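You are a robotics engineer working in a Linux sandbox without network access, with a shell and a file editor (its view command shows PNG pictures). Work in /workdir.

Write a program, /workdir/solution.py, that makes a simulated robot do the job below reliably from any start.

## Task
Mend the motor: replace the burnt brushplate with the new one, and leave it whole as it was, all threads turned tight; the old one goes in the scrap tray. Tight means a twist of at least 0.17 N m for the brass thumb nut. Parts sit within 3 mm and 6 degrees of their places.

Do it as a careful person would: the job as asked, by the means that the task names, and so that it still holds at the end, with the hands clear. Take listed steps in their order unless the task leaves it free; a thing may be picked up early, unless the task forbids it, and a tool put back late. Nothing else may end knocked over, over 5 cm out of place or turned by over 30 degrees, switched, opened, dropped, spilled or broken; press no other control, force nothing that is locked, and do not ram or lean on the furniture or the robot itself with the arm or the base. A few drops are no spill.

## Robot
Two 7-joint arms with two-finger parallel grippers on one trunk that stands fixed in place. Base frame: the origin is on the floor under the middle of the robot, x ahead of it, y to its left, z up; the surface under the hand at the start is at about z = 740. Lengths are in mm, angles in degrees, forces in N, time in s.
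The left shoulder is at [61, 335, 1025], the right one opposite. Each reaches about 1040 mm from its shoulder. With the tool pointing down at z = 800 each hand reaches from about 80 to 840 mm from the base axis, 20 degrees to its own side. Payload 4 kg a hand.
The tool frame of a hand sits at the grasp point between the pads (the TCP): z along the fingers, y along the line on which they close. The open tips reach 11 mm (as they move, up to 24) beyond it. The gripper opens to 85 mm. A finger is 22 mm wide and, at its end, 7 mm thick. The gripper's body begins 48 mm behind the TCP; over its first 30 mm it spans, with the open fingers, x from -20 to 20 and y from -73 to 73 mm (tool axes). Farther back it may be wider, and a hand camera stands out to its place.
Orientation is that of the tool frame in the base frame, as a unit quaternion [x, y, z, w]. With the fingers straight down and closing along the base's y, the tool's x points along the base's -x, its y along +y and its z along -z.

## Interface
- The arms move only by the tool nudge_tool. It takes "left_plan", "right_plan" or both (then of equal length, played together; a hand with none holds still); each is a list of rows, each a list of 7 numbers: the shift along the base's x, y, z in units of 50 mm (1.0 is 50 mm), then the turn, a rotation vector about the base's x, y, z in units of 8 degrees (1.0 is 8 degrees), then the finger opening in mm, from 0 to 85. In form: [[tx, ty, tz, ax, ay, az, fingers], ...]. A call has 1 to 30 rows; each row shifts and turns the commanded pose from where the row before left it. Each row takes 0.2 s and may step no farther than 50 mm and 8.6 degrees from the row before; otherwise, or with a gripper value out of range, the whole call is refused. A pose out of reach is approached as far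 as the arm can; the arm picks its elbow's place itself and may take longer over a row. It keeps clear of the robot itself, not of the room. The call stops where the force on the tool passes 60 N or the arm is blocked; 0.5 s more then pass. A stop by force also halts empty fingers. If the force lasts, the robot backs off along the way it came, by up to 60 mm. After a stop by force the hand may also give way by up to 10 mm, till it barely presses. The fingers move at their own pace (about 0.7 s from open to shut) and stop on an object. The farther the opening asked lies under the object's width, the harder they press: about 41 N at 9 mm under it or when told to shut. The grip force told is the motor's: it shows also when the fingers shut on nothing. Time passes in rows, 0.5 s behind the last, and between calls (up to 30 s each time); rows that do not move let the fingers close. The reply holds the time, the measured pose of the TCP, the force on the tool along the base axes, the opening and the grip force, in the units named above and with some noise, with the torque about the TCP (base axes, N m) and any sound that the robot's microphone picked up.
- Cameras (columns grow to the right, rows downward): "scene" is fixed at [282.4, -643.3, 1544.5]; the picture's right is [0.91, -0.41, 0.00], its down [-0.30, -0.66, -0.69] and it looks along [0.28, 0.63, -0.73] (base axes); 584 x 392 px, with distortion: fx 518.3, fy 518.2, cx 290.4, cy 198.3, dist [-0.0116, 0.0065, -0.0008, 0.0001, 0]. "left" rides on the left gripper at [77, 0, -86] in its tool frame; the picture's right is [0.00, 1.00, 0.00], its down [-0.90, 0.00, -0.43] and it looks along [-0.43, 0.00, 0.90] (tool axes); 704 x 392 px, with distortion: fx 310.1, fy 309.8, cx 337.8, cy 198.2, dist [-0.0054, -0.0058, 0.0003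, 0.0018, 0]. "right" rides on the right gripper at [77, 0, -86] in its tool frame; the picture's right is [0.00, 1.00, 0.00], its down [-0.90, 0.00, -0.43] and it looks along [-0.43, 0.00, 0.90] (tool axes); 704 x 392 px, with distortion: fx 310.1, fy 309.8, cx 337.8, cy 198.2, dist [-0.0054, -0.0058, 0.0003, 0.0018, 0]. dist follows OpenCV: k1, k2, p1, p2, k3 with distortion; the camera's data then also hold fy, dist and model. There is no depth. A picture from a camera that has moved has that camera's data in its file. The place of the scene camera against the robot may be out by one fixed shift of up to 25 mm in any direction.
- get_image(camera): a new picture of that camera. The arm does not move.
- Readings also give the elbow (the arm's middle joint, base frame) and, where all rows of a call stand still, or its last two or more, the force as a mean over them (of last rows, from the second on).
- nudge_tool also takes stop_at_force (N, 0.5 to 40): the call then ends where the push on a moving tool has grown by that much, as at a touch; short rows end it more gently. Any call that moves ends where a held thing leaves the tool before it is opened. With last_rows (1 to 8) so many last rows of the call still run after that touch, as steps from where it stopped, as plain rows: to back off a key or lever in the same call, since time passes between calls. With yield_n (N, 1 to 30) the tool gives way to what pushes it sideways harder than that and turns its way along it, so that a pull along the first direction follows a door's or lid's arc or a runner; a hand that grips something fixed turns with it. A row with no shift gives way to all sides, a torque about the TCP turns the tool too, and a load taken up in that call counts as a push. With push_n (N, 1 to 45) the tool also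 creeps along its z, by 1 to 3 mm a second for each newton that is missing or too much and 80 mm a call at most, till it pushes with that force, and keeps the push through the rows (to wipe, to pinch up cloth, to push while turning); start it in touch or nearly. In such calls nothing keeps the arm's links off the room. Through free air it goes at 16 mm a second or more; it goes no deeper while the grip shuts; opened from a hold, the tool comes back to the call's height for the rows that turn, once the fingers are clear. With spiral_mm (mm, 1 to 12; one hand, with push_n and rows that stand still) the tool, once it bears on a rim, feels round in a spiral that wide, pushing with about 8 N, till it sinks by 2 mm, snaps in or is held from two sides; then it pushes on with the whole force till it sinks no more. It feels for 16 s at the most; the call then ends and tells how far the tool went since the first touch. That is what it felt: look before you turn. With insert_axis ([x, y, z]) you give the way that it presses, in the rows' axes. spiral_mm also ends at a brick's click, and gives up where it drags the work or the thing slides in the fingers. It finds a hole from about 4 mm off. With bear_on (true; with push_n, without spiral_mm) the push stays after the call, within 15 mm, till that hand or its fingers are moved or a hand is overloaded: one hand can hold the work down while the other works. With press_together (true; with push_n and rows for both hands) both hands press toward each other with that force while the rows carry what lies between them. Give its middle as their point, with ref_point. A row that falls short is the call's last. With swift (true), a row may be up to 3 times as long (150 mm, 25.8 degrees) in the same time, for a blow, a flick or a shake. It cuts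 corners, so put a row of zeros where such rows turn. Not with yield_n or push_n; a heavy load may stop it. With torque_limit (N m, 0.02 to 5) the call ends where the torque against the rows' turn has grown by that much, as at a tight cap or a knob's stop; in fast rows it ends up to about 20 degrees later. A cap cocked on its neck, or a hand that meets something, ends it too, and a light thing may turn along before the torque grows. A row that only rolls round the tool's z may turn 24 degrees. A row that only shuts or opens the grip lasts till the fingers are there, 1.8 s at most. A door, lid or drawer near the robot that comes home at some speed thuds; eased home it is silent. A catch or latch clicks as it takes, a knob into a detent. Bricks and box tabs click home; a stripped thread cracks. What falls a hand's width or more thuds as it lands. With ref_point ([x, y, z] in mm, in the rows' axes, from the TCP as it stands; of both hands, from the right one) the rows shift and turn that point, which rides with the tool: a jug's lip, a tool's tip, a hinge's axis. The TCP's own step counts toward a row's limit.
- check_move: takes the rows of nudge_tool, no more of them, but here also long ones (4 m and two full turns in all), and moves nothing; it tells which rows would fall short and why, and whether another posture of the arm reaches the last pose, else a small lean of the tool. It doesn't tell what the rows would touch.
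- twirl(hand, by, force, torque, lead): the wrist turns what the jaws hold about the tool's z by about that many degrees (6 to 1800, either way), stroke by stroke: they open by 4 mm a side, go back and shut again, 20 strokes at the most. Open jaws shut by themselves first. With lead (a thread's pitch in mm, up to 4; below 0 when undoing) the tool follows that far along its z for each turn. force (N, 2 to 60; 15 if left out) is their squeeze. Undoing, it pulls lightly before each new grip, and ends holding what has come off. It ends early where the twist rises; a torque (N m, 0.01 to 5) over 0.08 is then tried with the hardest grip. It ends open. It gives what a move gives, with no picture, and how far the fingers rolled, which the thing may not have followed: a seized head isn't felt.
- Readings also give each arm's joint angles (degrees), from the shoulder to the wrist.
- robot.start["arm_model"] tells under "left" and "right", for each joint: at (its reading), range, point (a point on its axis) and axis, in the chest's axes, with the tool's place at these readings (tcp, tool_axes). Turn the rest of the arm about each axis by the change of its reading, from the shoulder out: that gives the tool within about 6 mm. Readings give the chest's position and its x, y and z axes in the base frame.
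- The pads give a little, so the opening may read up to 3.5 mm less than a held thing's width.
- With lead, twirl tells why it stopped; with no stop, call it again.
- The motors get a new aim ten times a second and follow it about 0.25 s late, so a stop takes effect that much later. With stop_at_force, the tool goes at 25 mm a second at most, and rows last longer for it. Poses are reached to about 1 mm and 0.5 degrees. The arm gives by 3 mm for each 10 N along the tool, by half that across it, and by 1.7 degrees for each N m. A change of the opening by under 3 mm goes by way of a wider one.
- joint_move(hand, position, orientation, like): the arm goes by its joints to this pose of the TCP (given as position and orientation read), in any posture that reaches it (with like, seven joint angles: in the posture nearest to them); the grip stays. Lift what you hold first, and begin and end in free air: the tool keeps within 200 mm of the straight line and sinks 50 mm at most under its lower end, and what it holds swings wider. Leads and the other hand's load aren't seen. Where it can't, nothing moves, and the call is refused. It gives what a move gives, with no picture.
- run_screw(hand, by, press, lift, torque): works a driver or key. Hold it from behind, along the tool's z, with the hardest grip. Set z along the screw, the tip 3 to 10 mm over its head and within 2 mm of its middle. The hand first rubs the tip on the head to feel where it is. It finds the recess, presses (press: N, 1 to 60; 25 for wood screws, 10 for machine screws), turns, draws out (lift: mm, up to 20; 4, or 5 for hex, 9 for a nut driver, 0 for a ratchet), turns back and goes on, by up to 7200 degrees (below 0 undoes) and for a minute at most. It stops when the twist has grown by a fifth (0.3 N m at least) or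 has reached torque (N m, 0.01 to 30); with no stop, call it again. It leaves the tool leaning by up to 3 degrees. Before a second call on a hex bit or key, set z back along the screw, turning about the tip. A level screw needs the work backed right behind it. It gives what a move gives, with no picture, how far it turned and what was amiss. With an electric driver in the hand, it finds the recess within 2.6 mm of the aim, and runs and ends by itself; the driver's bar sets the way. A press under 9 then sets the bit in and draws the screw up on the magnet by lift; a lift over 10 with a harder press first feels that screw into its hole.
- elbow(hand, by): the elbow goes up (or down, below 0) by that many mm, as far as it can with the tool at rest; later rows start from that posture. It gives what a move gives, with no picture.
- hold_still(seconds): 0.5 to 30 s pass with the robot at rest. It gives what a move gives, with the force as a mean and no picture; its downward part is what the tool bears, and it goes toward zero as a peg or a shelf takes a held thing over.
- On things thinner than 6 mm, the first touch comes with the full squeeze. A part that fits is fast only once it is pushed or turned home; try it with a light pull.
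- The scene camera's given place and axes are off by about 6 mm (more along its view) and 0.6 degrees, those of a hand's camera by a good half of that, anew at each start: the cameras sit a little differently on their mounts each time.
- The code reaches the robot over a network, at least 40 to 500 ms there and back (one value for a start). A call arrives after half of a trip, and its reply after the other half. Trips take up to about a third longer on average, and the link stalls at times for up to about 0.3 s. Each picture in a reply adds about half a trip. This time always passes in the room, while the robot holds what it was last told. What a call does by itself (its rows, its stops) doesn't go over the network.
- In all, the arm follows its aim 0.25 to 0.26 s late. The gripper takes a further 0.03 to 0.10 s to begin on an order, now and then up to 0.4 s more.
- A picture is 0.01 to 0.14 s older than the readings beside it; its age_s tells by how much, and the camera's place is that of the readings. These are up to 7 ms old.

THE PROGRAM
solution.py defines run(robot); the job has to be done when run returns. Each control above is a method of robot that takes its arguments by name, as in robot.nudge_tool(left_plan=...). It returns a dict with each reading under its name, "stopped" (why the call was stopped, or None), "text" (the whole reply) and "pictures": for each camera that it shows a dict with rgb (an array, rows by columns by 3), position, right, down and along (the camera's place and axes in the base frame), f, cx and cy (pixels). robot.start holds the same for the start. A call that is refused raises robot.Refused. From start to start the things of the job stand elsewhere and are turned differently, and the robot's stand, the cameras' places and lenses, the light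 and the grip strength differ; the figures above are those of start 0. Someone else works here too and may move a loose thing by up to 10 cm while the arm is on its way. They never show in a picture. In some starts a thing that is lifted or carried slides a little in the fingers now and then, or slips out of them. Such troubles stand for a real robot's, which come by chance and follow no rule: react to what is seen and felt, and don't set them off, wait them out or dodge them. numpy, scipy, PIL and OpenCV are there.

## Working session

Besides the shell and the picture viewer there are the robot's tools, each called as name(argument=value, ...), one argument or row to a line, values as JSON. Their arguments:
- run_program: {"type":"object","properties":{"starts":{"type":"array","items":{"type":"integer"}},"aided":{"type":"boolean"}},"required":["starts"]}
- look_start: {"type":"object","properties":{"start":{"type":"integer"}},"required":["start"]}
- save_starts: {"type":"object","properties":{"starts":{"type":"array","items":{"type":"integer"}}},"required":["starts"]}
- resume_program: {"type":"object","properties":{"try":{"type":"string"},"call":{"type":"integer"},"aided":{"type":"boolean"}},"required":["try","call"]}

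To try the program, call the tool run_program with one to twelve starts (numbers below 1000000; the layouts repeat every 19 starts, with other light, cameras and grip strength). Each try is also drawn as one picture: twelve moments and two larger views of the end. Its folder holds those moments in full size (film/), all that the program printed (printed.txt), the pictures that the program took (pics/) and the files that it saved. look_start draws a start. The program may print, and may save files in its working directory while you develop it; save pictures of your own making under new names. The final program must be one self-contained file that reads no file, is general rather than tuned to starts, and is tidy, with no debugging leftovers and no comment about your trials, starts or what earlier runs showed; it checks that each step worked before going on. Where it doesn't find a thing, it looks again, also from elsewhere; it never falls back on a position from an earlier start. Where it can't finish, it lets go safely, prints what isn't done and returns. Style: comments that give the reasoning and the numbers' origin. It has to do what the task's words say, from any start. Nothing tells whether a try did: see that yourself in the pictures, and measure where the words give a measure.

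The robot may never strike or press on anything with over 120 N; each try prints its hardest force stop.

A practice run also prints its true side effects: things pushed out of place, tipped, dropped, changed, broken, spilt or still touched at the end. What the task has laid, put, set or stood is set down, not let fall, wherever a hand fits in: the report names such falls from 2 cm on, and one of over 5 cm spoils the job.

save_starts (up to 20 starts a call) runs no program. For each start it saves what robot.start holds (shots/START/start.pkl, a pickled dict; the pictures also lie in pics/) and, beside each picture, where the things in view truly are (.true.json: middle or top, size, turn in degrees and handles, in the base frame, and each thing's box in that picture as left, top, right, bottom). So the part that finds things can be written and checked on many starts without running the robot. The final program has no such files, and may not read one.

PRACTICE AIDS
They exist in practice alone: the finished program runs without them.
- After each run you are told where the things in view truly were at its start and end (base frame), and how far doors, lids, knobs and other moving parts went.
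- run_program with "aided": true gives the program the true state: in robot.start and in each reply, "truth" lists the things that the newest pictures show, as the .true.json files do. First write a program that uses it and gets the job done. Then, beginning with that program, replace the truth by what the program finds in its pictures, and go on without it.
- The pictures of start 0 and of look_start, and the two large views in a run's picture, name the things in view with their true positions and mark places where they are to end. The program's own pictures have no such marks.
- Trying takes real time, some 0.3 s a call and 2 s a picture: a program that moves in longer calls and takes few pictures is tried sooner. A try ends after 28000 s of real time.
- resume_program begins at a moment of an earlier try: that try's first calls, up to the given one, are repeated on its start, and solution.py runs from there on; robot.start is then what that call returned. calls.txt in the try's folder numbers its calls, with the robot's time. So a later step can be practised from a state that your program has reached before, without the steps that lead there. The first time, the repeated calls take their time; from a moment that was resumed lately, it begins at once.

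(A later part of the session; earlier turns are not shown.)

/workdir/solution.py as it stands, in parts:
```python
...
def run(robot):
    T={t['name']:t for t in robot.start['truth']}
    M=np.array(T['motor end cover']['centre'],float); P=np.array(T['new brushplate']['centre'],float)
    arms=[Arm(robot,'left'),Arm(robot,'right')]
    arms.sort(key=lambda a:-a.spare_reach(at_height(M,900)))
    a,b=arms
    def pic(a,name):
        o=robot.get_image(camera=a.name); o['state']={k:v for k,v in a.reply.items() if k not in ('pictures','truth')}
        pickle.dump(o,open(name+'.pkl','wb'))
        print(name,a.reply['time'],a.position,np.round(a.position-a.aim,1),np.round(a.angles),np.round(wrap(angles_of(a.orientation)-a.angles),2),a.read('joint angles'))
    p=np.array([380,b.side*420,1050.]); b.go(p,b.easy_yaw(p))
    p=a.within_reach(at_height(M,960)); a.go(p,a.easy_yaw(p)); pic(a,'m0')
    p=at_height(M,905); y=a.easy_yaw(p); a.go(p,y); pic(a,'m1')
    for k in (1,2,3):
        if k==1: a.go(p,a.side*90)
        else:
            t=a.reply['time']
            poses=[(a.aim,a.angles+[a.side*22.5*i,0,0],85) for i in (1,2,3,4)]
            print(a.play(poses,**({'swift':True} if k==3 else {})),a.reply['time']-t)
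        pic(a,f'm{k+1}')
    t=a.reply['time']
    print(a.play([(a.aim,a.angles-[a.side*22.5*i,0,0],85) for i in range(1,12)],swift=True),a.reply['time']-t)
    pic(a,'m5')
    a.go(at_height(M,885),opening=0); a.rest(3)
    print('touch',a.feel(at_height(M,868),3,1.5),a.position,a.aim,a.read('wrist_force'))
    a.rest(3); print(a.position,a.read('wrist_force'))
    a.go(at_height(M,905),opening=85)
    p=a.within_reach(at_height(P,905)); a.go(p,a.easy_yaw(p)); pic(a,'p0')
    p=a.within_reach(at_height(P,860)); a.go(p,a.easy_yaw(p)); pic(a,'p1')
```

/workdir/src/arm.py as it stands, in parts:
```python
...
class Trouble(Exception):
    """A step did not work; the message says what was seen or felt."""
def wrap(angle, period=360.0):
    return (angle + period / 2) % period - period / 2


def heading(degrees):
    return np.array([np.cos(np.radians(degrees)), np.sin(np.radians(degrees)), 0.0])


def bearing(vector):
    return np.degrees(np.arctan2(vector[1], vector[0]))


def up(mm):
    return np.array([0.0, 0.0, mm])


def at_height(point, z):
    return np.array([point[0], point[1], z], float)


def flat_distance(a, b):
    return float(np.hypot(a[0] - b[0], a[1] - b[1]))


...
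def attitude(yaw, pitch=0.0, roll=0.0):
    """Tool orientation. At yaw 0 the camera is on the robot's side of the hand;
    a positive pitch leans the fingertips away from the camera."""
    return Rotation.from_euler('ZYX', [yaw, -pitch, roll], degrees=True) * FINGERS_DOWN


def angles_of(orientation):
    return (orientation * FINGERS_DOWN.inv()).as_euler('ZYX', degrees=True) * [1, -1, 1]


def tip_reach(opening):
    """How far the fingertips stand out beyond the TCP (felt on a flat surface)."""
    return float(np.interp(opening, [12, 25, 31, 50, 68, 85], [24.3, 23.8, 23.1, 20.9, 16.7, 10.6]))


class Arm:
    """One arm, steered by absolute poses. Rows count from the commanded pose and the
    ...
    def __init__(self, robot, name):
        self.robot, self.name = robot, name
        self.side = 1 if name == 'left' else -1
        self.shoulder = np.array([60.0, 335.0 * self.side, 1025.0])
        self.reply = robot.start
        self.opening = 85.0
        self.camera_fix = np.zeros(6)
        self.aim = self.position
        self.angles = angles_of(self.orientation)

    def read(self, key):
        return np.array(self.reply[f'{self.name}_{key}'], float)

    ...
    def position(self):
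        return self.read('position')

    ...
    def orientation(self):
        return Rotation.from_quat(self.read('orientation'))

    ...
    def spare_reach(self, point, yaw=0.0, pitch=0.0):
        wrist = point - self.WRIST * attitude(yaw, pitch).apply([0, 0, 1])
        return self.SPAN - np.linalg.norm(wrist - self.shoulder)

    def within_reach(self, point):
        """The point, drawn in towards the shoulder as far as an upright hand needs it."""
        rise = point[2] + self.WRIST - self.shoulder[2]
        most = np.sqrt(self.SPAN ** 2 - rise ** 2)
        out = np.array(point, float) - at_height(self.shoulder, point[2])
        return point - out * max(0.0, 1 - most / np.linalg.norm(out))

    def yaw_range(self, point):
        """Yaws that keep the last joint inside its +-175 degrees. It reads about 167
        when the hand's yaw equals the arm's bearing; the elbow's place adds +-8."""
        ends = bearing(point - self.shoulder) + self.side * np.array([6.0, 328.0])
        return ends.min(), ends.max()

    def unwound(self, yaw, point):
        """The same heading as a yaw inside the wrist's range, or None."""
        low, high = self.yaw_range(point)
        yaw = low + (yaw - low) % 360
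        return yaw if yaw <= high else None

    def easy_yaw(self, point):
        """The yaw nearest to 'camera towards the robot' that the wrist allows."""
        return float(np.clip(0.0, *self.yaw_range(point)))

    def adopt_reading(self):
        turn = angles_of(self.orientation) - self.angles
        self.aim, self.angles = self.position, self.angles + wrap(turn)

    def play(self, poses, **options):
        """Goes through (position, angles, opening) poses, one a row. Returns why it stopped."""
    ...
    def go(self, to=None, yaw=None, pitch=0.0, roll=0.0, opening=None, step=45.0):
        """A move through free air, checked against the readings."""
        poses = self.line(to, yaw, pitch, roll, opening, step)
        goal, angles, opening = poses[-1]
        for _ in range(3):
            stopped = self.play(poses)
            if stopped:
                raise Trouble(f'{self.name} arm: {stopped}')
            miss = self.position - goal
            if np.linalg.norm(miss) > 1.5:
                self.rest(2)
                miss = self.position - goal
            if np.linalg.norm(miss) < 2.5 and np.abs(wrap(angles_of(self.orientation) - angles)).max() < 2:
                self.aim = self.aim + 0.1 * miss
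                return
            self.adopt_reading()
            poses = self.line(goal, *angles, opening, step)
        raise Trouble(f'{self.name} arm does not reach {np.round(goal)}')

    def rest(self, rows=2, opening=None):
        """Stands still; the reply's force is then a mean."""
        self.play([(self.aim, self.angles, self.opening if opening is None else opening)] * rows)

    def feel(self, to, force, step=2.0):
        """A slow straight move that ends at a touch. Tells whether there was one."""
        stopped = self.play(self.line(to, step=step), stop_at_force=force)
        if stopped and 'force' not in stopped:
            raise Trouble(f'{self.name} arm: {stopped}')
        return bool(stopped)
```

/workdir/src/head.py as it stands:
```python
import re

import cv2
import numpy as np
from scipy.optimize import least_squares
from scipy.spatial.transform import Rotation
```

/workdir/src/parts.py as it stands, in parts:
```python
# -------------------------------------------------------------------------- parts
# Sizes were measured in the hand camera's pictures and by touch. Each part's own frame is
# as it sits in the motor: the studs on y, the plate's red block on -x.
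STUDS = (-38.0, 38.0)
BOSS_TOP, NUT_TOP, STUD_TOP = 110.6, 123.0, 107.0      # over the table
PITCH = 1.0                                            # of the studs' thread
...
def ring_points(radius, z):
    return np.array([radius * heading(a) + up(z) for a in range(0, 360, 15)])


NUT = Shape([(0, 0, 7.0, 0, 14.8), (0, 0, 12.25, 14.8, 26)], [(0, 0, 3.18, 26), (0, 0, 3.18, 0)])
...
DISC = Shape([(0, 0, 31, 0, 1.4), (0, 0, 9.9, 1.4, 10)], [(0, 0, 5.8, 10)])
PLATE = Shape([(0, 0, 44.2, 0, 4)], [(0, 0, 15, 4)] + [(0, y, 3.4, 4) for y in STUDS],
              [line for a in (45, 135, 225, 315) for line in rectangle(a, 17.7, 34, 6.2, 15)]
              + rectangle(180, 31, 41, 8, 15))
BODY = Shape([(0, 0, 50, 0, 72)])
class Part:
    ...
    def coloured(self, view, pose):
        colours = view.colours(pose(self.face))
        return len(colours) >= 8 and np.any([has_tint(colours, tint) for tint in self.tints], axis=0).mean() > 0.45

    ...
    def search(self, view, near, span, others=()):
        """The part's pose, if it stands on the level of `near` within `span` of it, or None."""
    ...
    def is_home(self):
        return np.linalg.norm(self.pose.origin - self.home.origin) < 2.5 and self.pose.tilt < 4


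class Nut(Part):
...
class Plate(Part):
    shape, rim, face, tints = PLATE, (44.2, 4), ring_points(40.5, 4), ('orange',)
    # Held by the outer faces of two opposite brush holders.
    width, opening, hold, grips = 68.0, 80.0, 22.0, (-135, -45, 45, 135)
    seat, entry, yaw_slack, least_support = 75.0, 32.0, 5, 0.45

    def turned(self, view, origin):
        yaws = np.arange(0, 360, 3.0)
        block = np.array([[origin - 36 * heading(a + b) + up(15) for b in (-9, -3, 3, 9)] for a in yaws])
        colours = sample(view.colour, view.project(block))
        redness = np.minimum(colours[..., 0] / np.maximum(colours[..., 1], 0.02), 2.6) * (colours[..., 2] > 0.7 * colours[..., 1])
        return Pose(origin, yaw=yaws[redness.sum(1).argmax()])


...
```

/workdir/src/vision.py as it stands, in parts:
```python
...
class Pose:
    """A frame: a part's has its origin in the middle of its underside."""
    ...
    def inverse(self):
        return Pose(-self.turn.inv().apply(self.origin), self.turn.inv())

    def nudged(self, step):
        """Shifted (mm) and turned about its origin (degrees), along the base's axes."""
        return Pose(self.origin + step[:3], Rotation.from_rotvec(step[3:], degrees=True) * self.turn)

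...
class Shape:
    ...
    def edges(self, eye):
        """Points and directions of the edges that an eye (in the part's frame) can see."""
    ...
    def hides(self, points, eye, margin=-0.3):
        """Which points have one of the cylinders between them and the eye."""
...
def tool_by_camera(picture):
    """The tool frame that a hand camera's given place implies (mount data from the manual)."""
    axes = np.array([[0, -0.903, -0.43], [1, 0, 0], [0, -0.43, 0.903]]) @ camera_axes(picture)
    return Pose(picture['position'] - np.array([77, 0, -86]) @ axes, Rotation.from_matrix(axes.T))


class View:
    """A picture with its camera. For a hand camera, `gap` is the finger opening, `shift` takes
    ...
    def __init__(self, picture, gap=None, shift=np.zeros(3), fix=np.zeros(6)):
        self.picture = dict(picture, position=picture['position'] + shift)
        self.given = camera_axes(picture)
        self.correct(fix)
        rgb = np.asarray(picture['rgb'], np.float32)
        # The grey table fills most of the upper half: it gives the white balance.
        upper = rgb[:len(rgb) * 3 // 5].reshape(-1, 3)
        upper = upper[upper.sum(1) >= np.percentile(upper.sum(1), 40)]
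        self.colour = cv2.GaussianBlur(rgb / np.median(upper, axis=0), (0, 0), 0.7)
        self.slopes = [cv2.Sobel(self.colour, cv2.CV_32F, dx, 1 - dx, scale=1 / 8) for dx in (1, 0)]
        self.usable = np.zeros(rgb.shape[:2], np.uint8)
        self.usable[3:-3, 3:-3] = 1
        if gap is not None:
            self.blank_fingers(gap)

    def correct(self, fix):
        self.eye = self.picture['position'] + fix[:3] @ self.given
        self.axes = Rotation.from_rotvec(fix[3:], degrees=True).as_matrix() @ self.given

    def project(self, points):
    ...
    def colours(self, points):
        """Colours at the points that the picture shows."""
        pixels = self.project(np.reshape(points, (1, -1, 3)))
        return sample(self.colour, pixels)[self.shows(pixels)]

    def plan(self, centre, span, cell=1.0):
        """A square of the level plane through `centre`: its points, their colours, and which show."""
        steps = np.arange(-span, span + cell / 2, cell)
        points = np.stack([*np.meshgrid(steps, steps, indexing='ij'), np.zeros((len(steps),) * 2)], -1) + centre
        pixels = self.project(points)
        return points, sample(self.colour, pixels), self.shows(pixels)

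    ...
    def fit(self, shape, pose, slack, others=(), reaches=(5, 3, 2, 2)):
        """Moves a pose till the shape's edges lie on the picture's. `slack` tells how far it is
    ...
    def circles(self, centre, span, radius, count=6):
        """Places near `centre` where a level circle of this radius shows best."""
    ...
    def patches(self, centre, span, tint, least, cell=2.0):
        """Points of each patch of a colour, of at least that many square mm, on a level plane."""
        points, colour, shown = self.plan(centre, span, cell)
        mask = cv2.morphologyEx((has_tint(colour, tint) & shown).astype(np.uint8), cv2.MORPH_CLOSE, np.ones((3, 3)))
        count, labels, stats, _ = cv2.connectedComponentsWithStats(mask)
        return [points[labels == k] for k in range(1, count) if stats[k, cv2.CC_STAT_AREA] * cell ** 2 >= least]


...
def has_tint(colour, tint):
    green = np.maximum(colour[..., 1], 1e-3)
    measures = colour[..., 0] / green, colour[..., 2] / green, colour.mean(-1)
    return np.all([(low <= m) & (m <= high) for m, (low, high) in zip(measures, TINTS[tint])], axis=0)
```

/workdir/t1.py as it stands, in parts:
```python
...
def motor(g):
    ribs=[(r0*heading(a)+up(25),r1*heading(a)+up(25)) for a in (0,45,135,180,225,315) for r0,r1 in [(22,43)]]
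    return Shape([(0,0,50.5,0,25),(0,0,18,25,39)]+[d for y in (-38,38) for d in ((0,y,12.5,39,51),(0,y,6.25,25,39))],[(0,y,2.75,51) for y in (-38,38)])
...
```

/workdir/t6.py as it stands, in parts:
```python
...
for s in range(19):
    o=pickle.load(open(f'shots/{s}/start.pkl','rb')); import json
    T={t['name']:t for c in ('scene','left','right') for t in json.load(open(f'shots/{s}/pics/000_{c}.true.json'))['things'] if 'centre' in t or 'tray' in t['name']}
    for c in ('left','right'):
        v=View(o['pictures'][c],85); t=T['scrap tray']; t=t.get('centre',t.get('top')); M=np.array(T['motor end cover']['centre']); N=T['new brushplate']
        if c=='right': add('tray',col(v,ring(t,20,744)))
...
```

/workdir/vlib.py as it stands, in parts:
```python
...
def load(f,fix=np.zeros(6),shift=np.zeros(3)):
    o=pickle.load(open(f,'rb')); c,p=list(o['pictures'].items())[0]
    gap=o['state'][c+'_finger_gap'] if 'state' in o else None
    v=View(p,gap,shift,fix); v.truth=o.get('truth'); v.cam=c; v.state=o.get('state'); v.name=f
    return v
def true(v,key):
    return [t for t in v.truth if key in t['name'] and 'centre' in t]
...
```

View /workdir/v/a.png

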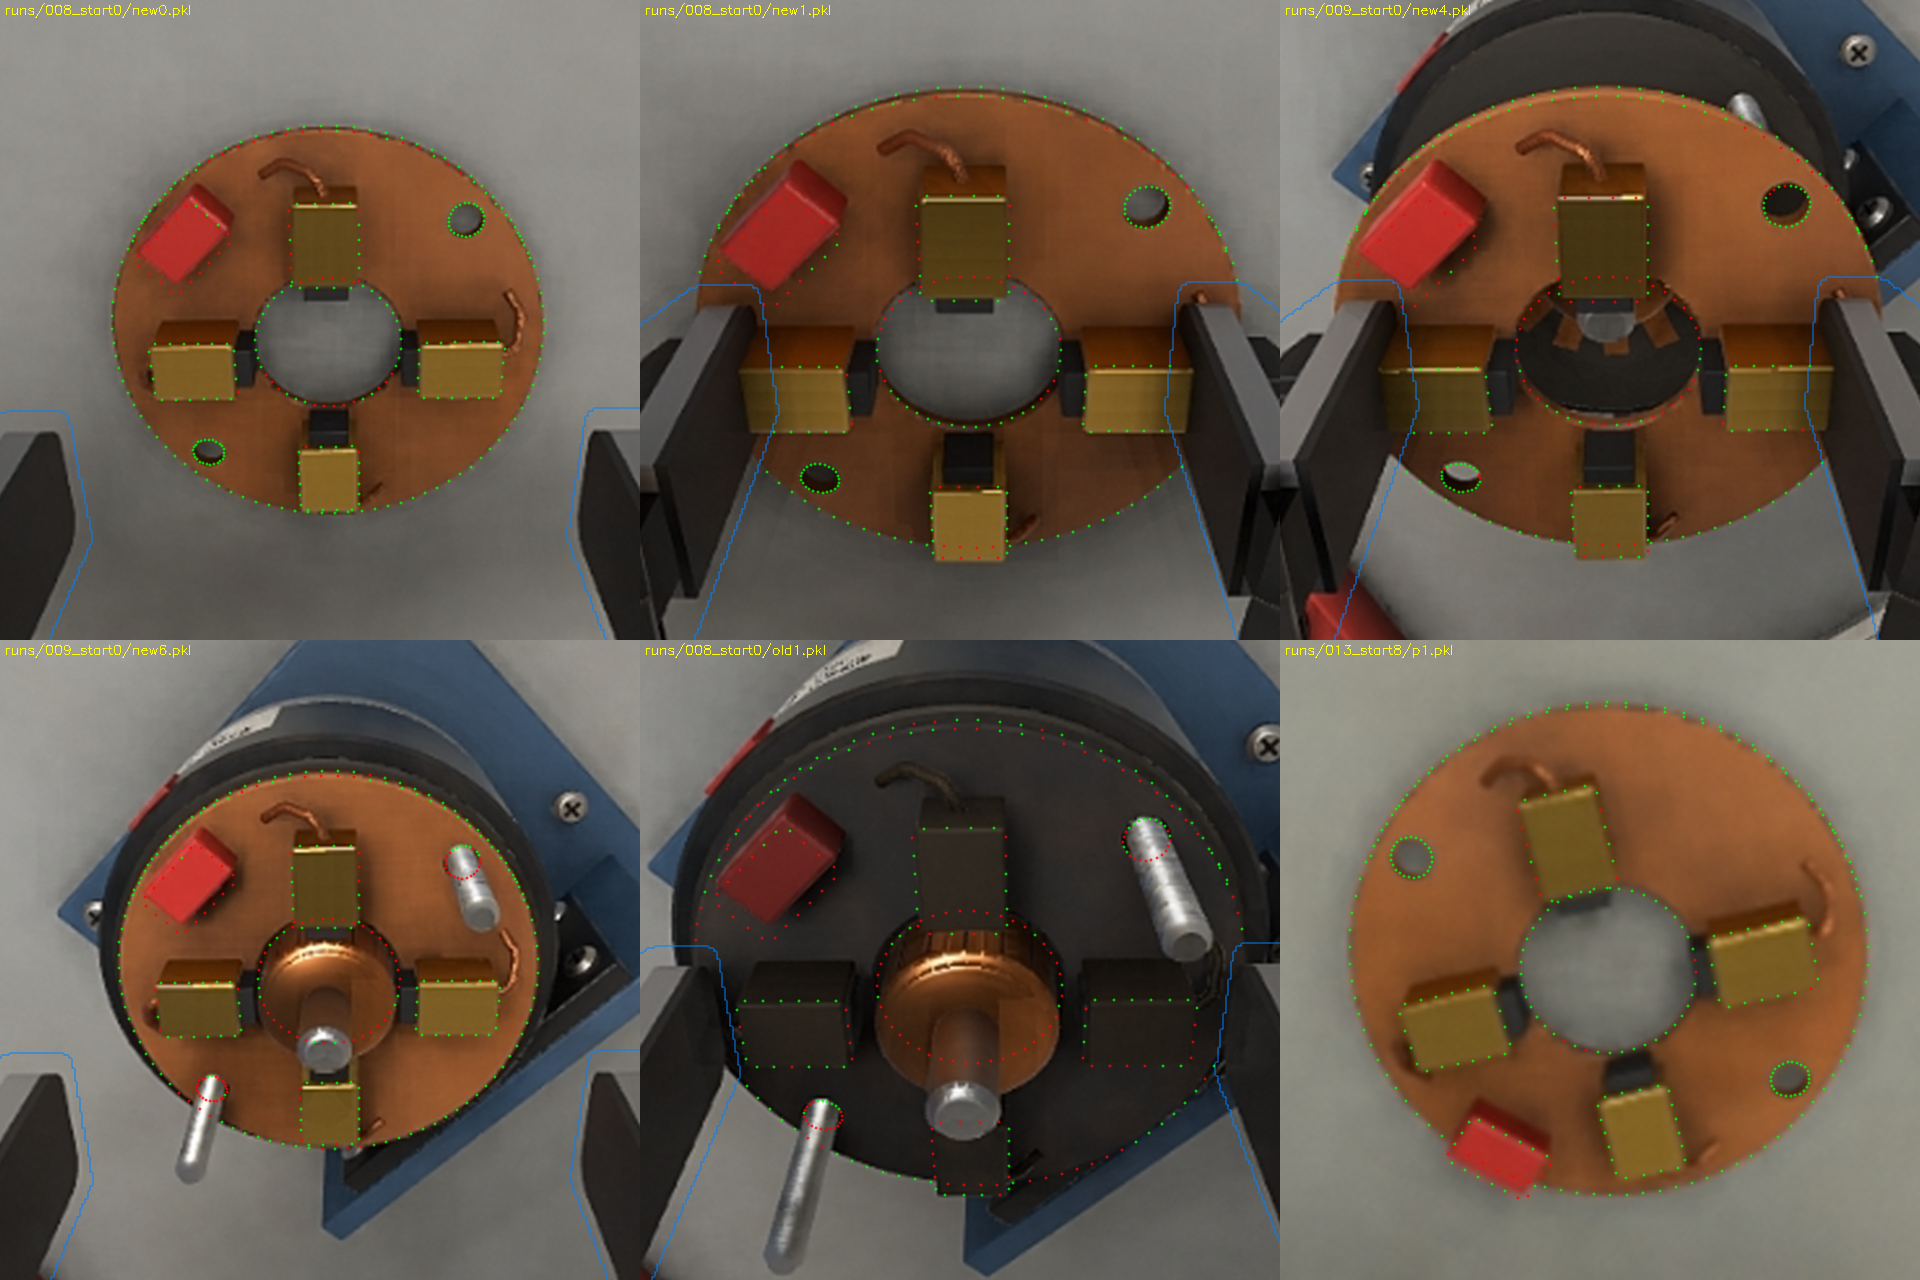

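```bash
cd /workdir && sed -i 's/PLATE = Shape(\[(0, 0, 44.2, 0, 4)\], \[(0, 0, 15, 4)\] + \[(0, y, 3.4, 4) for y in STUDS\],/PLATE = Shape([(0, 0, 44.0, 0, 3.3)], [(0, 0, 15, 3.3)] + [(0, y, 3.4, 3.3) for y in STUDS],/; s/rectangle(180, 31, 41, 8, 15)/rectangle(180, 31, 41, 8, 12)/; s/PLATE, (44.2, 4), ring_points(40.5, 4)/PLATE, (44.0, 3.3), ring_points(40.5, 3.3)/; s/36 \* heading(a + b) + up(15)/36 * heading(a + b) + up(12)/' src/parts.py && python3 - <<'E'
s=open('src/arm.py').read()
s=s.replace('''        self.camera_fix = np.zeros(6)
        self.aim = self.position
        self.angles = angles_of(self.orientation)
''','''        self.aim, self.moves = self.position, 0
        self.angles = angles_of(self.orientation)
        # The yaw is counted on through whole turns, as the last joint is.
        wound = bearing(self.aim - self.shoulder) + self.side * (180 - self.read('joint angles')[6])
        self.angles[0] = wound + wrap(self.angles[0] - wound)
        self.shifts, self.mount_fix, self.calibrated = [], np.zeros(6), False
        self.load = None        # the part between the fingers
''')
s=s.replace('''        """Yaws that keep the last joint inside its +-175 degrees. It reads about 167
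        when the hand's yaw equals the arm's bearing; the elbow's place adds +-8."""
''','''        """Yaws that keep the last joint inside its +-175 degrees. It reads about 170 when the
        hand's yaw equals the arm's bearing, and the elbow gives way near either end."""
''')
s=s.replace("self.aim = self.aim + 0.1 * miss","self.moves += 1\n                self.aim = self.aim + miss * max(0.1, 1 / (self.moves + 1))")
s+='''
    def view(self, picture):
        """A picture of this hand's camera, in the frame of the arm's readings. The camera's
        given place differs from these by a fixed shift, which each picture measures anew."""
        self.shifts.append(self.position - tool_by_camera(picture).origin)
        return View(picture, self.gap, np.mean(self.shifts, axis=0), self.mount_fix)

    def look(self):
        return self.view(self.robot.get_image(camera=self.name)['pictures'][self.name])

    def calibrate(self, views, sightings, marks, pose):
        """Fits the camera's mount to the pixels at which the same marks (of a level part at a
        known height) were seen with the hand at several yaws. Returns the part's pose."""
        shift = np.mean(self.shifts, axis=0)
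        views = [View(view.source, None, shift) for view in views]
        # The mount is good to about 3 mm and 0.4 degrees, a mark to about 0.2 pixels.
        prior = 0.2 / np.array([3, 3, 4, 0.4, 0.4, 0.4])

        def misfit(x):
            place = pose.nudged([x[6], x[7], 0, 0, 0, x[8]])
            for view in views:
                view.correct(x[:6])
            gaps = [view.project(place(marks)) - pixels for view, pixels in zip(views, sightings)]
            return np.concatenate([x[:6] * prior, np.ravel(gaps)])

        best = least_squares(misfit, least_squares(misfit, np.zeros(9)).x, loss='soft_l1', f_scale=0.5)
        if np.percentile(np.abs(best.fun[6:]), 80) > 1.0:
            raise Trouble(f'the pictures of the {self.name} camera disagree')
        self.mount_fix, self.calibrated = best.x[:6], True
        return pose.nudged([best.x[6], best.x[7], 0, 0, 0, best.x[8]])
'''
open('src/arm.py','w').write(s)
s=open('src/vision.py').read()
s=s.replace("        self.picture = dict(picture, position=picture['position'] + shift)\n","        self.source, self.picture = picture, dict(picture, position=picture['position'] + shift)\n")
open('src/vision.py','w').write(s)
E
cat > src/job.py <<'E'
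# ---------------------------------------------------------------------------- job

TRAVEL = 170.0      # TCP over the table: any held part then passes 8 mm over the motor
TRAY_FLOOR, TRAY_HALF = 4.0, 70.0


class Job:
    def __init__(self, robot):
        self.robot = robot
        self.arms = [Arm(robot, 'left'), Arm(robot, 'right')]
        self.table = 740.0      # as the task gives it; a touch on the motor refines it
        self.views = [arm.view(robot.start['pictures'][arm.name]) for arm in self.arms]
        self.scene = View(robot.start['pictures']['scene'])
        self.active = self.worker = self.motor = self.tray = None
        self.parts, self.bad_spots = [], []

    # ---- getting about

    def use(self, arm):
        """Only one arm is over the work at a time; the other waits high at its own side."""
        if self.active is not arm:
            for other in self.arms:
                if other is not arm:
                    self.stand_back(other)
            self.active = arm
        return arm

    def stand_back(self, arm):
        aside = np.array([380.0, 400.0 * arm.side, self.table + 300])
        if np.linalg.norm(arm.aim - aside) > 10:
            self.rise(arm)
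            arm.go(aside, arm.easy_yaw(aside), opening=85.0)

    def rise(self, arm):
        if arm.aim[2] < self.table + TRAVEL - 2:
            arm.go(arm.within_reach(at_height(arm.aim, self.table + TRAVEL)), step=30)

    def travel(self, arm, point, yaw, opening=None):
        """To travel height over a point."""
        self.rise(arm)
        arm.go(arm.within_reach(at_height(point, max(point[2], self.table + TRAVEL))), yaw, opening=opening)

    def approach(self, arm, point, yaw, opening=None):
        """To a point below travel height: directly if that is a small move, else from above."""
        if flat_distance(arm.aim, point) > 25 or abs(yaw - arm.yaw) > 15:
            self.travel(arm, point, yaw, opening)
        arm.go(point, yaw, opening=opening, step=30)

    def look(self, arm):
        self.views = self.views[-9:] + [arm.look()]
        return self.views[-1]

    def reaches(self, arm, point, height):
        return arm.spare_reach(at_height(point, self.table + height)) >= 0

    def arm_for(self, point):
        """The working arm if it can look at and handle a thing there, else the nearer one."""
        if self.reaches(self.worker, point, 75):
            return self.worker
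        return max(self.arms, key=lambda arm: arm.spare_reach(at_height(point, self.table + 75)))

    def obstacles(self, but=None):
        """What stands on the table, as (place, radius, top)."""
        things = [(self.motor.origin, 53, self.table + NUT_TOP + 6), (self.motor.origin, 82, self.table + 8)]
        things += [(self.motor([62, y, 0]), 22, self.table + 68) for y in (-40, 0, 40)]      # the bracket
        things += [(part.pose.origin, part.shape.radius, part.pose.origin[2] + part.shape.height)
                   for part in self.parts if part is not but and part.pose is not None and part.held is None]
        return things

    def cramp(self, tool, opening, but=None):
        """How badly the hand would crowd the things about it; 0 with 15 mm to spare all round."""
        half = opening / 2
        balls = np.array([(0, side * y, z, r) for side in (-1, 1) for y, z, r in
                          ((half + 4, 10, 12), (half + 16, -22, 17), (53, -63, 22))]
                         + [(0, 0, -70, 32), (0, 0, -115, 48), (0, 0, -175, 48), (77, 0, -100, 34)])
        centres, radii = tool(balls[:, :3]), balls[:, 3]
        total = 0.0
        for place, radius, top in self.obstacles(but):
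            aside = np.maximum(np.linalg.norm(centres[:, :2] - place[:2], axis=1) - radius, 0)
            total += max(0.0, 15 - (np.hypot(aside, np.maximum(centres[:, 2] - top, 0)) - radii).min())
        # The leaflet leans back from about 120 mm behind the motor, if it stands there at all.
        behind = centres[:, 0] + radii - (self.motor.origin[0] + 120 + 0.45 * (centres[:, 2] - self.table))
        return total + 0.3 * max(0.0, behind.max() + 15)

    def choose_yaw(self, arm, part, tcp, yaws):
        """Of the headings that the wrist can take, the one with room, with the camera on the
        robot's side (no glare from there), and with little turning."""
        yaws = [y for y in (arm.unwound(yaw, tcp) for yaw in yaws) if y is not None]
        if not yaws:
            raise Trouble(f'the wrist cannot turn to the {part.name}')
        on_motor = flat_distance(tcp, self.motor.origin) < 45
        return min(yaws, key=lambda yaw: 0.05 * abs(wrap(yaw)) + 0.01 * abs(yaw - arm.yaw) + (
            0 if on_motor else self.cramp(Pose(tcp, attitude(yaw)), part.opening, part)))

    # ---- finding things

    def find_nut_pair(self, view, near, span):
        """Two brass rings on the motor's top, as far apart as its studs: right one first."""
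        probe = Nut('nut', Pose(near))
        seat = at_height(near, self.table + Nut.seat)
        nuts = [view.fit(NUT, Pose(centre - up(26)), [3, 3, 5, 0, 0, 0])
                for centre in view.circles(seat + up(26), span, 12.25, count=10)
                if probe.coloured(view, Pose(centre - up(26)))]
        pairs = [(first + second, a, b) for a, first in nuts for b, second in nuts
                 if min(first, second) > 0.55 and b.origin[1] > a.origin[1] and abs(flat_distance(a.origin, b.origin) - 76) < 9]
        return max(pairs, key=lambda pair: pair[0])[1:] if pairs else None

    def find_motor(self):
        """Blue patches are the candidates, the nearest first: the leaflet behind shows blue too."""
        middle = np.array([600, 0, self.table + 6])
        places = sorted((patch.mean(0) for view in self.views + [self.scene]
                         for patch in view.patches(middle, 400, 'blue', 700)), key=lambda place: place[0])
        places += [np.array([x, y, self.table]) for x in (560, 680) for y in (0, 170, -170)]
        tried = []
        for place in places:
            if any(flat_distance(place, other) < 60 for other in tried):
                continue
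            tried.append(place)
            arm = self.use(max(self.arms, key=lambda a: a.spare_reach(at_height(place, self.table + TRAVEL))))
            # High enough to pass over the leaflet, which is 265 mm tall.
            lookout = arm.within_reach(at_height(place, self.table + 290) - [40, 0, 0])
            arm.go(lookout, arm.easy_yaw(lookout))
            pair = self.find_nut_pair(self.look(arm), place, 140)
            if pair:
                right, left = (nut.origin for nut in pair)
                self.motor = Pose(at_height((right + left) / 2, self.table), yaw=bearing(left - right) - 90)
                return
        raise Trouble('the motor was not found')

    def measure_motor(self):
        """Looks at the two nuts from all sides, which calibrates the camera and places the studs,
        and touches the cover's boss for the height."""
        ends = [self.motor([0, y, TRAVEL]) for y in STUDS]
        arm = self.worker = self.use(max(self.arms, key=lambda a: min(a.spare_reach(end) for end in ends)))
        views, sightings, middles = [], [], []
        for height, turn in ((215, 0), (165, 0), (165, 90), (165, 180), (165, 270)):
            point = arm.within_reach(self.motor(up(height)))
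            arm.go(point, arm.unwound(arm.side * turn, point) if turn else arm.easy_yaw(point), opening=85.0)
            view = self.look(arm)
            pair = self.find_nut_pair(view, self.motor.origin, 60)
            if pair:
                views.append(view)
                sightings.append(view.project(np.array([nut(up(26)) for nut in pair])))
                middles.append((pair[0].origin + pair[1].origin) / 2)
        if len(views) < 4:
            raise Trouble('the nuts were not seen from all sides')
        boss = at_height(np.mean(middles, axis=0), self.table + BOSS_TOP)
        arm.go(boss + up(tip_reach(0) + 20), opening=0.0)
        arm.rest(3)
        if not arm.feel(boss + up(tip_reach(0) - 12), 3.0, step=1.5):
            raise Trouble("the cover's boss was not felt")
        self.table = arm.position[2] - tip_reach(0) - BOSS_TOP
        marks = np.array([[0, y, NUT_TOP] for y in STUDS])
        self.motor = arm.calibrate(views, sightings, marks, Pose(at_height(boss, self.table), yaw=self.motor.yaw))
        arm.go(arm.aim + up(20))

    def list_parts(self):
        def in_motor(kind, name, y=0.0):
            home = self.motor * Pose([0, y, kind.seat])
            return kind(name, home, home)

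        self.nuts = [in_motor(Nut, name, y) for name, y in zip(('right nut', 'left nut'), STUDS)]
        self.cover, self.disc = in_motor(Cover, 'cover'), in_motor(Disc, 'insulating disc')
        self.old = in_motor(BurntPlate, 'burnt brushplate')
        self.new = Plate('new brushplate', None, self.old.home)
        self.parts = [*self.nuts, self.cover, self.disc, self.old, self.new]
        for view in self.views:
            self.note_tray(view, self.motor.origin, 450)
            self.new.pose = self.new.pose or self.glimpse(view, self.new, self.motor.origin, 450)

    def glimpse(self, view, part, near, span):
        """The part's pose if this picture shows it on the table (or in the tray)."""
        hidden_by = [(BODY, self.motor)]
        if part.pose is None:
            part.pose = Pose(near)
            found = self.glimpse(view, part, near, span)
            part.pose = None
            return found
        found = part.search(view, at_height(near, self.table), span, hidden_by)
        if found and self.tray is not None and flat_distance(found.origin, self.tray.origin) < TRAY_HALF - 5:
            found = part.search(view, at_height(found.origin, self.table + TRAY_FLOOR), 10, hidden_by)
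        return found

    def note_tray(self, view, near, span):
        """Takes the tray's place from a red square of its size that shows whole."""
        for patch in view.patches(at_height(near, self.table + 16), span, 'red', 5000):
            centre, sides, turn = cv2.minAreaRect(patch[:, :2].astype(np.float32))
            if min(sides) > 2 * TRAY_HALF - 10 and max(sides) < 2 * TRAY_HALF + 22:
                self.tray = Pose([*centre, self.table + TRAY_FLOOR], yaw=turn)
                return True
        return False

    def lookouts(self, near):
        """Arms and points from which to search: over the last known place, then all over the bench."""
        places = [near] + sorted((self.motor([x, y, 0]) for x in (-190, 0) for y in (-290, -130, 130, 290)),
                                 key=lambda place: flat_distance(place, near))
        for place in places:
            arm = self.arm_for(place)
            point = arm.within_reach(at_height(place, self.table + 235) - [25, 0, 0])
            self.travel(self.use(arm), point, arm.easy_yaw(point), 85.0)
            yield self.look(arm), place

    def hunt(self, part):
        """Searches for a part that is not where it was last seen."""
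        for view, place in self.lookouts(part.pose.origin if part.pose else self.motor([-60, 180, 0])):
            found = self.in_seat(view, part) or self.glimpse(view, part, place, 260)
            if found and not any(other is not part and other.shape is part.shape and other.pose is not None
                                 and other.tints == part.tints
                                 and np.linalg.norm(other.pose.origin - found.origin) < 12 for other in self.parts):
                part.pose = found
                return
        raise Trouble(f'the {part.name} was not found')

    def in_seat(self, view, part):
        """The part's home pose, if the picture shows it sitting there."""
        if not part.coloured(view, part.home):
            return None
        if isinstance(part, BurntPlate):        # black on black: only its red block shows well
            for turn in (0, 180):
                home = part.home * Pose([0, 0, 0], yaw=turn)
                if has_tint(view.colours(home(ring_points(2.5, 12) - [36, 0, 0])), 'red').sum() > 12:
                    return home
            return None
        pose, support = view.fit(part.shape, part.home, [2, 2, 3, 0, 0, 0], reaches=(3, 2, 2))
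        shift = pose.origin - part.home.origin
        return part.home if support > 0.45 and np.hypot(*shift[:2]) < 2.0 and abs(shift[2]) < 2.0 else None

    def calibrate_on(self, arm, plate):
        """The helping arm's camera is calibrated on a plate's stud holes."""
        marks = np.array([[0, y, plate.rim[1]] for y in STUDS])
        views, sightings = [], []
        for turn in (0, 110, 220):
            point = arm.within_reach(plate.pose.origin + up(TRAVEL - 15))
            self.approach(arm, point, arm.easy_yaw(point), 85.0) if not turn else arm.go(point, arm.easy_yaw(point) + arm.side * turn)
            view = self.look(arm)
            found = self.glimpse(view, plate, plate.pose.origin, 25)
            if found:
                views.append(view)
                sightings.append(view.project(view.fit(PLATE, found, [2, 2, 6, 0, 0, 2])[0](marks)))
        if len(views) < 3:
            self.hunt(plate)
            raise Trouble(f'the {plate.name} was not seen from all sides')
        plate.pose = arm.calibrate(views, sightings, marks, plate.pose)

    def free_spot(self, part, arms):
        """A bare place on the table in front of the motor that these arms reach."""
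        radius = part.shape.radius
        things = [(p.pose.origin, p.shape.radius) for p in self.parts if p is not part and p.pose is not None]
        things += [(spot, 20) for spot in self.bad_spots] + [(self.motor.origin, 75)]
        things += [(self.tray.origin, TRAY_HALF * 1.35)] if self.tray else []
        rated = []
        for x in range(-250, -59, 10):
            for y in range(-240, 241, 10):
                spot = self.motor([x, y, 0])
                room = min(flat_distance(spot, place) - size - radius for place, size in things)
                if room > 25 and all(self.reaches(arm, spot, TRAVEL) for arm in arms):
                    # Room for the open fingers matters most, then a short way.
                    rated.append((flat_distance(spot, self.motor.origin) - 4 * min(room, 55), x, y))
        for _, x, y in sorted(rated):
            if self.is_bare(self.motor([x, y, 0]), radius + 12):
                return self.motor([x, y, 0])
        raise Trouble(f'there is no free place for the {part.name}')

    def is_bare(self, spot, radius):
        """By the newest picture that shows the place: plain grey, without edges."""
        for view in reversed(self.views):
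            points, colour, shown = view.plan(spot, radius, 3.0)
            inside = np.linalg.norm(points - spot, axis=-1) <= radius
            hidden = BODY.hides(points[inside] - self.motor.origin - up(50), view.eye - self.motor.origin - up(50), 5.0)
            if shown[inside].all() and not hidden.any():
                slope = np.hypot(*np.gradient(colour.mean(-1)))[inside]
                return has_tint(colour[inside], 'grey').mean() > 0.98 and slope.max() < 0.05
        return False

    # ---- handling

    def sight(self, arm, part, onward):
        """Brings the hand over the part, turned for the grip, and measures it from there."""
        for _ in range(4):
            grips = [g for g in part.grips if onward is None or arm.unwound(onward.yaw + g, onward.origin) is not None]
            yaw = self.choose_yaw(arm, part, part.pose(up(part.hold)), [part.pose.yaw + g for g in grips])
            point = arm.within_reach(part.pose(up(part.shape.height + 50)))
            self.approach(arm, point, yaw, 85.0)
            view = self.look(arm)
            if part.is_home():
                found = self.in_seat(view, part)
            else:
                found = self.glimpse(view, part, part.pose.origin, 2 * part.shape.radius)
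            if found is None:
                self.hunt(part)
                raise Trouble(f'the {part.name} is not where it was')
            moved = flat_distance(found.origin, part.pose.origin) > 8 or abs(wrap(found.yaw - part.pose.yaw, 180)) > 10
            yaw += wrap(found.yaw - part.pose.yaw, 180)
            flipped = abs(wrap(found.yaw - part.pose.yaw)) > 90
            part.pose = found
            if not moved and not flipped:
                return yaw
        raise Trouble(f'the {part.name} does not lie still')

    def grip(self, arm, part, yaw):
        """Goes down round the part and shuts the fingers on it."""
        tcp = part.pose(up(part.hold))
        arm.go(tcp + up(part.shape.height + tip_reach(part.opening) + 6 - part.hold), yaw, opening=part.opening, step=20)
        arm.rest(2)
        if arm.feel(tcp, 6.0, step=4.0) and arm.position[2] > tcp[2] + 1.5:
            raise Trouble(f'the fingers met something on the way down to the {part.name}')
        arm.rest(1, opening=0.0)
        arm.rest(2)
        if abs(arm.gap - part.width + 0.5) > 3.0:
            raise Trouble(f'the fingers shut to {arm.gap:.0f} mm on the {part.name}')
        part.held = Pose(arm.position, arm.orientation).inverse() * part.pose
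        part.held.origin[1] = 0.0       # the fingers centre it
        arm.load = part

    def lift(self, arm, part):
        """Straight up, slowly till the part is off the studs or the table."""
        clear = part.entry + 4 if flat_distance(arm.aim, self.motor.origin) < 45 else 10
        top = part.pose(up(part.hold + clear))[2]
        if arm.aim[2] < top and arm.feel(at_height(arm.aim, top), 20.0, step=4.0):
            raise Trouble(f'the {part.name} does not come up')
        self.rise(arm)
        self.check_hold(arm, part)

    def check_hold(self, arm, part):
        if arm.gap < part.width - 4:
            raise Trouble(f'the {part.name} has slipped out of the fingers')

    def take(self, arm, part, onward=None):
        """Picks a part up, with a grip that also suits the pose it is to take."""
        self.use(arm)
        if not arm.calibrated:
            self.calibrate_on(arm, part)
        self.grip(arm, part, self.sight(arm, part, onward))
        self.lift(arm, part)

    def measure_hold(self, arm, part):
        """Sees how the part sits in the fingers now."""
        self.check_hold(arm, part)
        view = arm.look()
        guess = view.tool * part.held
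        level, support = view.fit(part.shape, guess, [2, 2, 0, 0, 0, part.yaw_slack / 2])
        free = [view.fit(part.shape, guess.nudged([*view.tool.turn.apply([x, 0, z]), 0, 0, 0]),
                         [3, 3, 3, 3, 3, part.yaw_slack / 2], reaches=(7, 5, 3, 2, 2))
                for x, z in ((0, 0), (-4, 0), (4, 0), (0, 5))]
        pose, free_support = max(free, key=lambda found: found[1])
        # Height and tilt are seen less well than they are kept by the fingers: only a clear change counts.
        change = np.degrees((pose.turn * level.turn.inv()).magnitude())
        if abs(pose.origin[2] - level.origin[2]) < 1.2 and change < 2.5 or free_support < support + 0.03:
            pose, free_support = level, support
        if free_support < 0.8 * part.least_support:
            raise Trouble(f'the {part.name} is not seen in the fingers')
        part.held = view.tool.inverse() * pose

    def tool_for(self, arm, part, place, yaw):
        """TCP and angles that give the held part this pose; `yaw` is near the hand's yaw there."""
        tool = place * part.held.inverse()
        angles = angles_of(tool.turn)
        angles[0] = yaw + wrap(angles[0] - yaw)
        return tool.origin, angles

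    def turned_with(self, part, origin, yaw):
        """The level pose that the held part has at a place when the hand has this yaw."""
        return Pose(origin, yaw=(Pose(origin, attitude(yaw)) * part.held).yaw)

    def release(self, arm, part, pose):
        arm.rest(1, opening=part.opening)
        arm.rest(1)
        part.pose, part.held, arm.load = pose, None, None
        arm.go(arm.aim - arm.orientation.apply([0, 0, part.shape.height + tip_reach(part.opening) + 6 - part.hold]), step=8)

    def set_down(self, arm, part, spot):
        """Stands the held part on a level place and lets go once that bears it."""
        yaw = self.choose_yaw(arm, part, spot + up(part.hold), arm.yaw + np.arange(0, 360, 15))
        self.travel(arm, spot, yaw)
        self.measure_hold(arm, part)
        place = self.turned_with(part, spot, yaw)
        tcp, angles = self.tool_for(arm, part, place, yaw)
        arm.go(tcp + up(46), *angles, step=30)
        if not (arm.feel(tcp + up(4), 4.0, step=5.0) or arm.feel(tcp - up(5), 2.5, step=1.0)) or arm.position[2] > tcp[2] + 6:
            self.bad_spots.append(spot)
            self.rise(arm)
            raise Trouble(f'the {part.name} found no footing at the height of the table')
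        self.check_hold(arm, part)
        self.release(arm, part, place)

    def park(self, arm, part, arms=None):
        """Sets the held part aside and sees that it lies there."""
        for _ in range(3):
            count = len(self.bad_spots)
            try:
                self.set_down(arm, part, self.free_spot(part, arms or [arm]))
                break
            except Trouble:
                if len(self.bad_spots) == count:
                    raise
        else:
            raise Trouble(f'the {part.name} could not be set down')
        arm.go(arm.aim + up(25), opening=85.0)
        found = self.glimpse(self.look(arm), part, part.pose.origin, 30)
        if found:
            part.pose = found
        else:
            self.hunt(part)

    def thread(self, arm, part, home, yaw, sink):
        """Lowers the held part over the studs or the shaft, to `sink` mm over its seat. The holes
        leave about a millimetre of play, so misses are followed by tries a millimetre aside."""
        tries = [(0, 0)] * 2 + [(r, a) for r, count in ((1.1, 6), (2.1, 10)) for a in np.arange(count) * 360 / count]
        self.travel(arm, home.origin, yaw)
        for number, (aside, direction) in enumerate(tries):
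            if number in (0, 1, 5, 9, 13):
                self.measure_hold(arm, part)
            tcp, angles = self.tool_for(arm, part, home.nudged([*aside * heading(direction), 0, 0, 0]), yaw)
            arm.go(tcp + up(part.entry + 6), *angles, step=10)
            arm.feel(tcp + up(max(part.entry - 5, sink - 1)), 4.0, step=1.5)
            if arm.position[2] - tcp[2] < part.entry - 2.5:
                break
            arm.go(arm.aim + up(4), step=4)
        else:
            raise Trouble(f'the {part.name} does not go on')
        for force in (7.0, 9.0, 12.0, 15.0):
            if arm.position[2] - tcp[2] < sink + 1.0 and force > 7:
                return
            arm.feel(at_height(arm.aim, tcp[2] + sink - 2.5), force, step=2.0)
            self.check_hold(arm, part)
            if arm.position[2] - tcp[2] >= sink + 1.0:
                # It rubs: give way to the side push (the arm yields 0.15 mm a newton).
                arm.rest(3)
                arm.go(arm.aim + np.clip(0.2 * arm.read('wrist_force') * [1, 1, 0], -0.8, 0.8) + up(0.5))
        if arm.position[2] - tcp[2] > sink + 2.0:
            raise Trouble(f'the {part.name} stops short of its seat')

    # ---- the nuts

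    def stroke(self, arm, to_yaw, pull=0.0, step=24.0, **options):
        """Turns a gripped nut, following its thread and pulling by `pull` mm more."""
        count = int(np.ceil(abs(to_yaw - arm.yaw) / step))
        poses = [(arm.aim + up(PITCH * turn / 360 + pull * min(1.0, k / 2)), arm.angles + [turn, 0, 0], 0.0)
                 for k, turn in enumerate(np.linspace(0, to_yaw - arm.yaw, count + 1))][1:]
        return arm.play(poses + poses[-1:] * 2, **options)

    def regrip(self, arm, nut, yaw, tcp):
        """Opens, turns the empty hand back and grips the nut again."""
        arm.rest(1, opening=nut.opening)
        count = int(np.ceil(abs(yaw - arm.yaw) / 24))
        start, angles = arm.aim, arm.angles
        poses = [(start + (tcp - start) * k, angles + (np.array([yaw, 0, 0]) - angles) * k, nut.opening)
                 for k in np.arange(1, count + 1) / count]
        stopped = arm.play(poses + [(*poses[-1][:2], 0.0)])
        if stopped:
            raise Trouble(f'turning back round the {nut.name}: {stopped}')
        if abs(arm.gap - nut.width) > 3.5:
            raise Trouble(f'the {nut.name} is not between the fingers')

    def undo(self, nut):
        """Unscrews a nut. It leaves the thread only if it is pulled meanwhile, so the hand leads
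        the thread by 3 mm (some 5 N); it is off when that pull is gone and it comes up freely."""
        arm = self.worker
        tcp = nut.home(up(nut.hold))
        low, high = arm.yaw_range(tcp)
        low = high - 312
        self.approach(arm, arm.within_reach(tcp + up(20)), low, nut.opening)
        self.grip(arm, nut, low)
        turned = 0.0
        for number in range(12):
            if number:
                self.regrip(arm, nut, low, tcp + up(PITCH * min(turned / 360, 6.0)))
            stopped = self.stroke(arm, high, pull=3.0)
            turned += arm.yaw - low
            if stopped:
                raise Trouble(f'undoing the {nut.name}: {stopped}')
            if (arm.read('wrist_force')[2] > -2.0 or turned > 6 * 360) and turned > 3 * 360:
                if not arm.feel(tcp + up(nut.entry + 4), 4.0, step=1.5):
                    self.rise(arm)
                    return
        raise Trouble(f'the {nut.name} does not come off')

    def screw_on(self, nut):
        """Sets a nut on its stud, runs it down and tightens it."""
        arm = self.worker
        tcp = nut.home(up(nut.hold))
        low, high = arm.yaw_range(tcp)
        low = high - 312
        self.thread(arm, nut, self.turned_with(nut, nut.home.origin, high), high, sink=6.0)
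        turned = 0.0
        for number in range(11):
            if number:
                self.regrip(arm, nut, high, tcp + up(max(0.0, 6.0 - PITCH * turned / 360)))
            stopped = self.stroke(arm, low, pull=-0.8 if number == 0 else 0.0, torque_limit=0.22)
            turned += high - arm.yaw
            nut.pose = nut.home
            if stopped and turned > 5 * 360:
                break
        else:
            raise Trouble(f'the {nut.name} does not draw tight')
        self.tighten(arm, nut)
        self.release(arm, nut, nut.home)

    def tighten(self, arm, nut):
        low, high = arm.yaw_range(arm.aim)
        self.regrip(arm, nut, (low + high) / 2 + 60, nut.home(up(nut.hold)))
        arm.reply = self.robot.twirl(hand=arm.name, by=90, force=40, torque=0.3, lead=PITCH)
        arm.adopt_reading()

    # ---- the steps

    def recover(self):
        """After trouble: what is still held is set down, and the hand goes up open."""
        arm = self.active
        part = arm.load
        if part is not None and arm.gap >= part.width - 4:
            self.lift(arm, part)
            self.park(arm, part)
        elif part is not None:
            part.held = arm.load = None
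        if arm.opening < 30:
            arm.rest(1, opening=min(85.0, max(30.0, arm.gap + 12)))
        self.rise(arm)

    def remove_nut(self, nut):
        if nut.is_home():
            self.undo(nut)
            self.park(self.worker, nut)

    def remove(self, part):
        if part.is_home():
            self.take(self.worker, part)
            self.park(self.worker, part)

    def find_tray(self, arm):
        """Looks at the tray past the held plate, from one side of it or the other."""
        near = self.tray.origin if self.tray else self.motor([0, -240, 0])
        for side, back in ((1, 0), (-1, 0), (1, 110), (-1, 110), (1, -110)):
            yaw = arm.easy_yaw(near)
            point = at_height(near, self.table + 200) + side * 190 * heading(yaw + 90) - back * heading(yaw)
            point = arm.within_reach(point)
            self.travel(arm, point, arm.easy_yaw(point))
            if self.note_tray(self.look(arm), near, 260):
                return
        raise Trouble('the scrap tray was not found')

    def in_tray(self, part):
        return np.abs(self.tray.inverse()(part.pose.origin)[:2]).max() < TRAY_HALF - 42 if self.tray else False

    def scrap(self):
        plate = self.old
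        for _ in range(3):
            if self.in_tray(plate):
                return
            first = self.worker if plate.is_home() else self.arm_for(plate.pose.origin)
            last = self.arm_for(self.tray.origin) if self.tray else first
            if not plate.is_home() and self.reaches(last, plate.pose.origin, 75):
                first = last
            self.take(first, plate)
            if plate.is_home():
                self.new.home = plate.pose      # the new one goes in the same way round
            if first is last:
                self.find_tray(first)
            if not self.reaches(first, self.tray.origin, 75):
                self.park(first, plate, self.arms)
                continue
            self.set_down(first, plate, self.tray.origin)
            self.rise(first)
            view = self.look(first)
            self.note_tray(view, self.tray.origin, 150)
            found = self.glimpse(view, plate, plate.pose.origin, 40)
            if found:
                plate.pose = found
            else:
                self.hunt(plate)
        if not self.in_tray(plate):
            raise Trouble('the burnt brushplate is not in the tray')

    def fetch(self, part, onward=None):
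        """Gets a part into the working hand, by way of the other one if it lies out of reach."""
        if part.pose is None:
            self.hunt(part)
        if self.arm_for(part.pose.origin) is not self.worker:
            helper = self.arm_for(part.pose.origin)
            self.take(helper, part)
            self.park(helper, part, self.arms)
        self.take(self.worker, part, onward)

    def install(self, part):
        arm = self.worker
        if part.pose is not None and part.is_home():
            return
        self.fetch(part, part.home)
        yaw = arm.unwound(angles_of((part.home * part.held.inverse()).turn)[0], part.home.origin)
        if yaw is None:
            raise Trouble(f'the wrist cannot turn the {part.name} to its place')
        self.thread(arm, part, part.home, yaw, sink=0.0)
        self.release(arm, part, part.home)
        arm.go(arm.within_reach(part.home(up(part.shape.height + 50))), opening=85.0)
        if not self.in_seat(self.look(arm), part):
            raise Trouble(f'the {part.name} is not seen in its seat')

    def refit_nut(self, nut):
        self.fetch(nut)
        self.screw_on(nut)

    def steps(self):
        yield 'find the motor', self.find_motor
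        yield 'measure the motor', self.measure_motor
        self.list_parts()
        for nut in self.nuts:
            yield f'take off the {nut.name}', lambda: self.remove_nut(nut)
        for part in (self.cover, self.disc):
            yield f'take off the {part.name}', lambda: self.remove(part)
        yield 'put the burnt brushplate in the scrap tray', self.scrap
        for part in (self.new, self.disc, self.cover):
            yield f'fit the {part.name}', lambda: self.install(part)
        for nut in self.nuts:
            yield f'screw on the {nut.name}', lambda: self.refit_nut(nut)

    def run(self):
        for name, step in self.steps():
            for attempt in range(5):
                try:
                    if attempt:
                        self.recover()
                    step()
                    break
                except (Trouble, self.robot.Refused) as trouble:
                    print(f'{name}: {trouble}')
            else:
                print(f'Not done: {name}, and what follows it.')
                break
        for arm in self.arms:
            self.stand_back(arm)


def run(robot):
    Job(robot).run()
E
cat > src/dev.py <<'E'


# ======================= practice harness (not part of the final program)
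import pickle, sys, functools, traceback
np.set_printoptions(suppress=True, precision=1, linewidth=200)
LOG = open('log.txt', 'w', buffering=1)
DEV = dict(job=None, n=0, calls=0, t=0, truth=None, depth=0)
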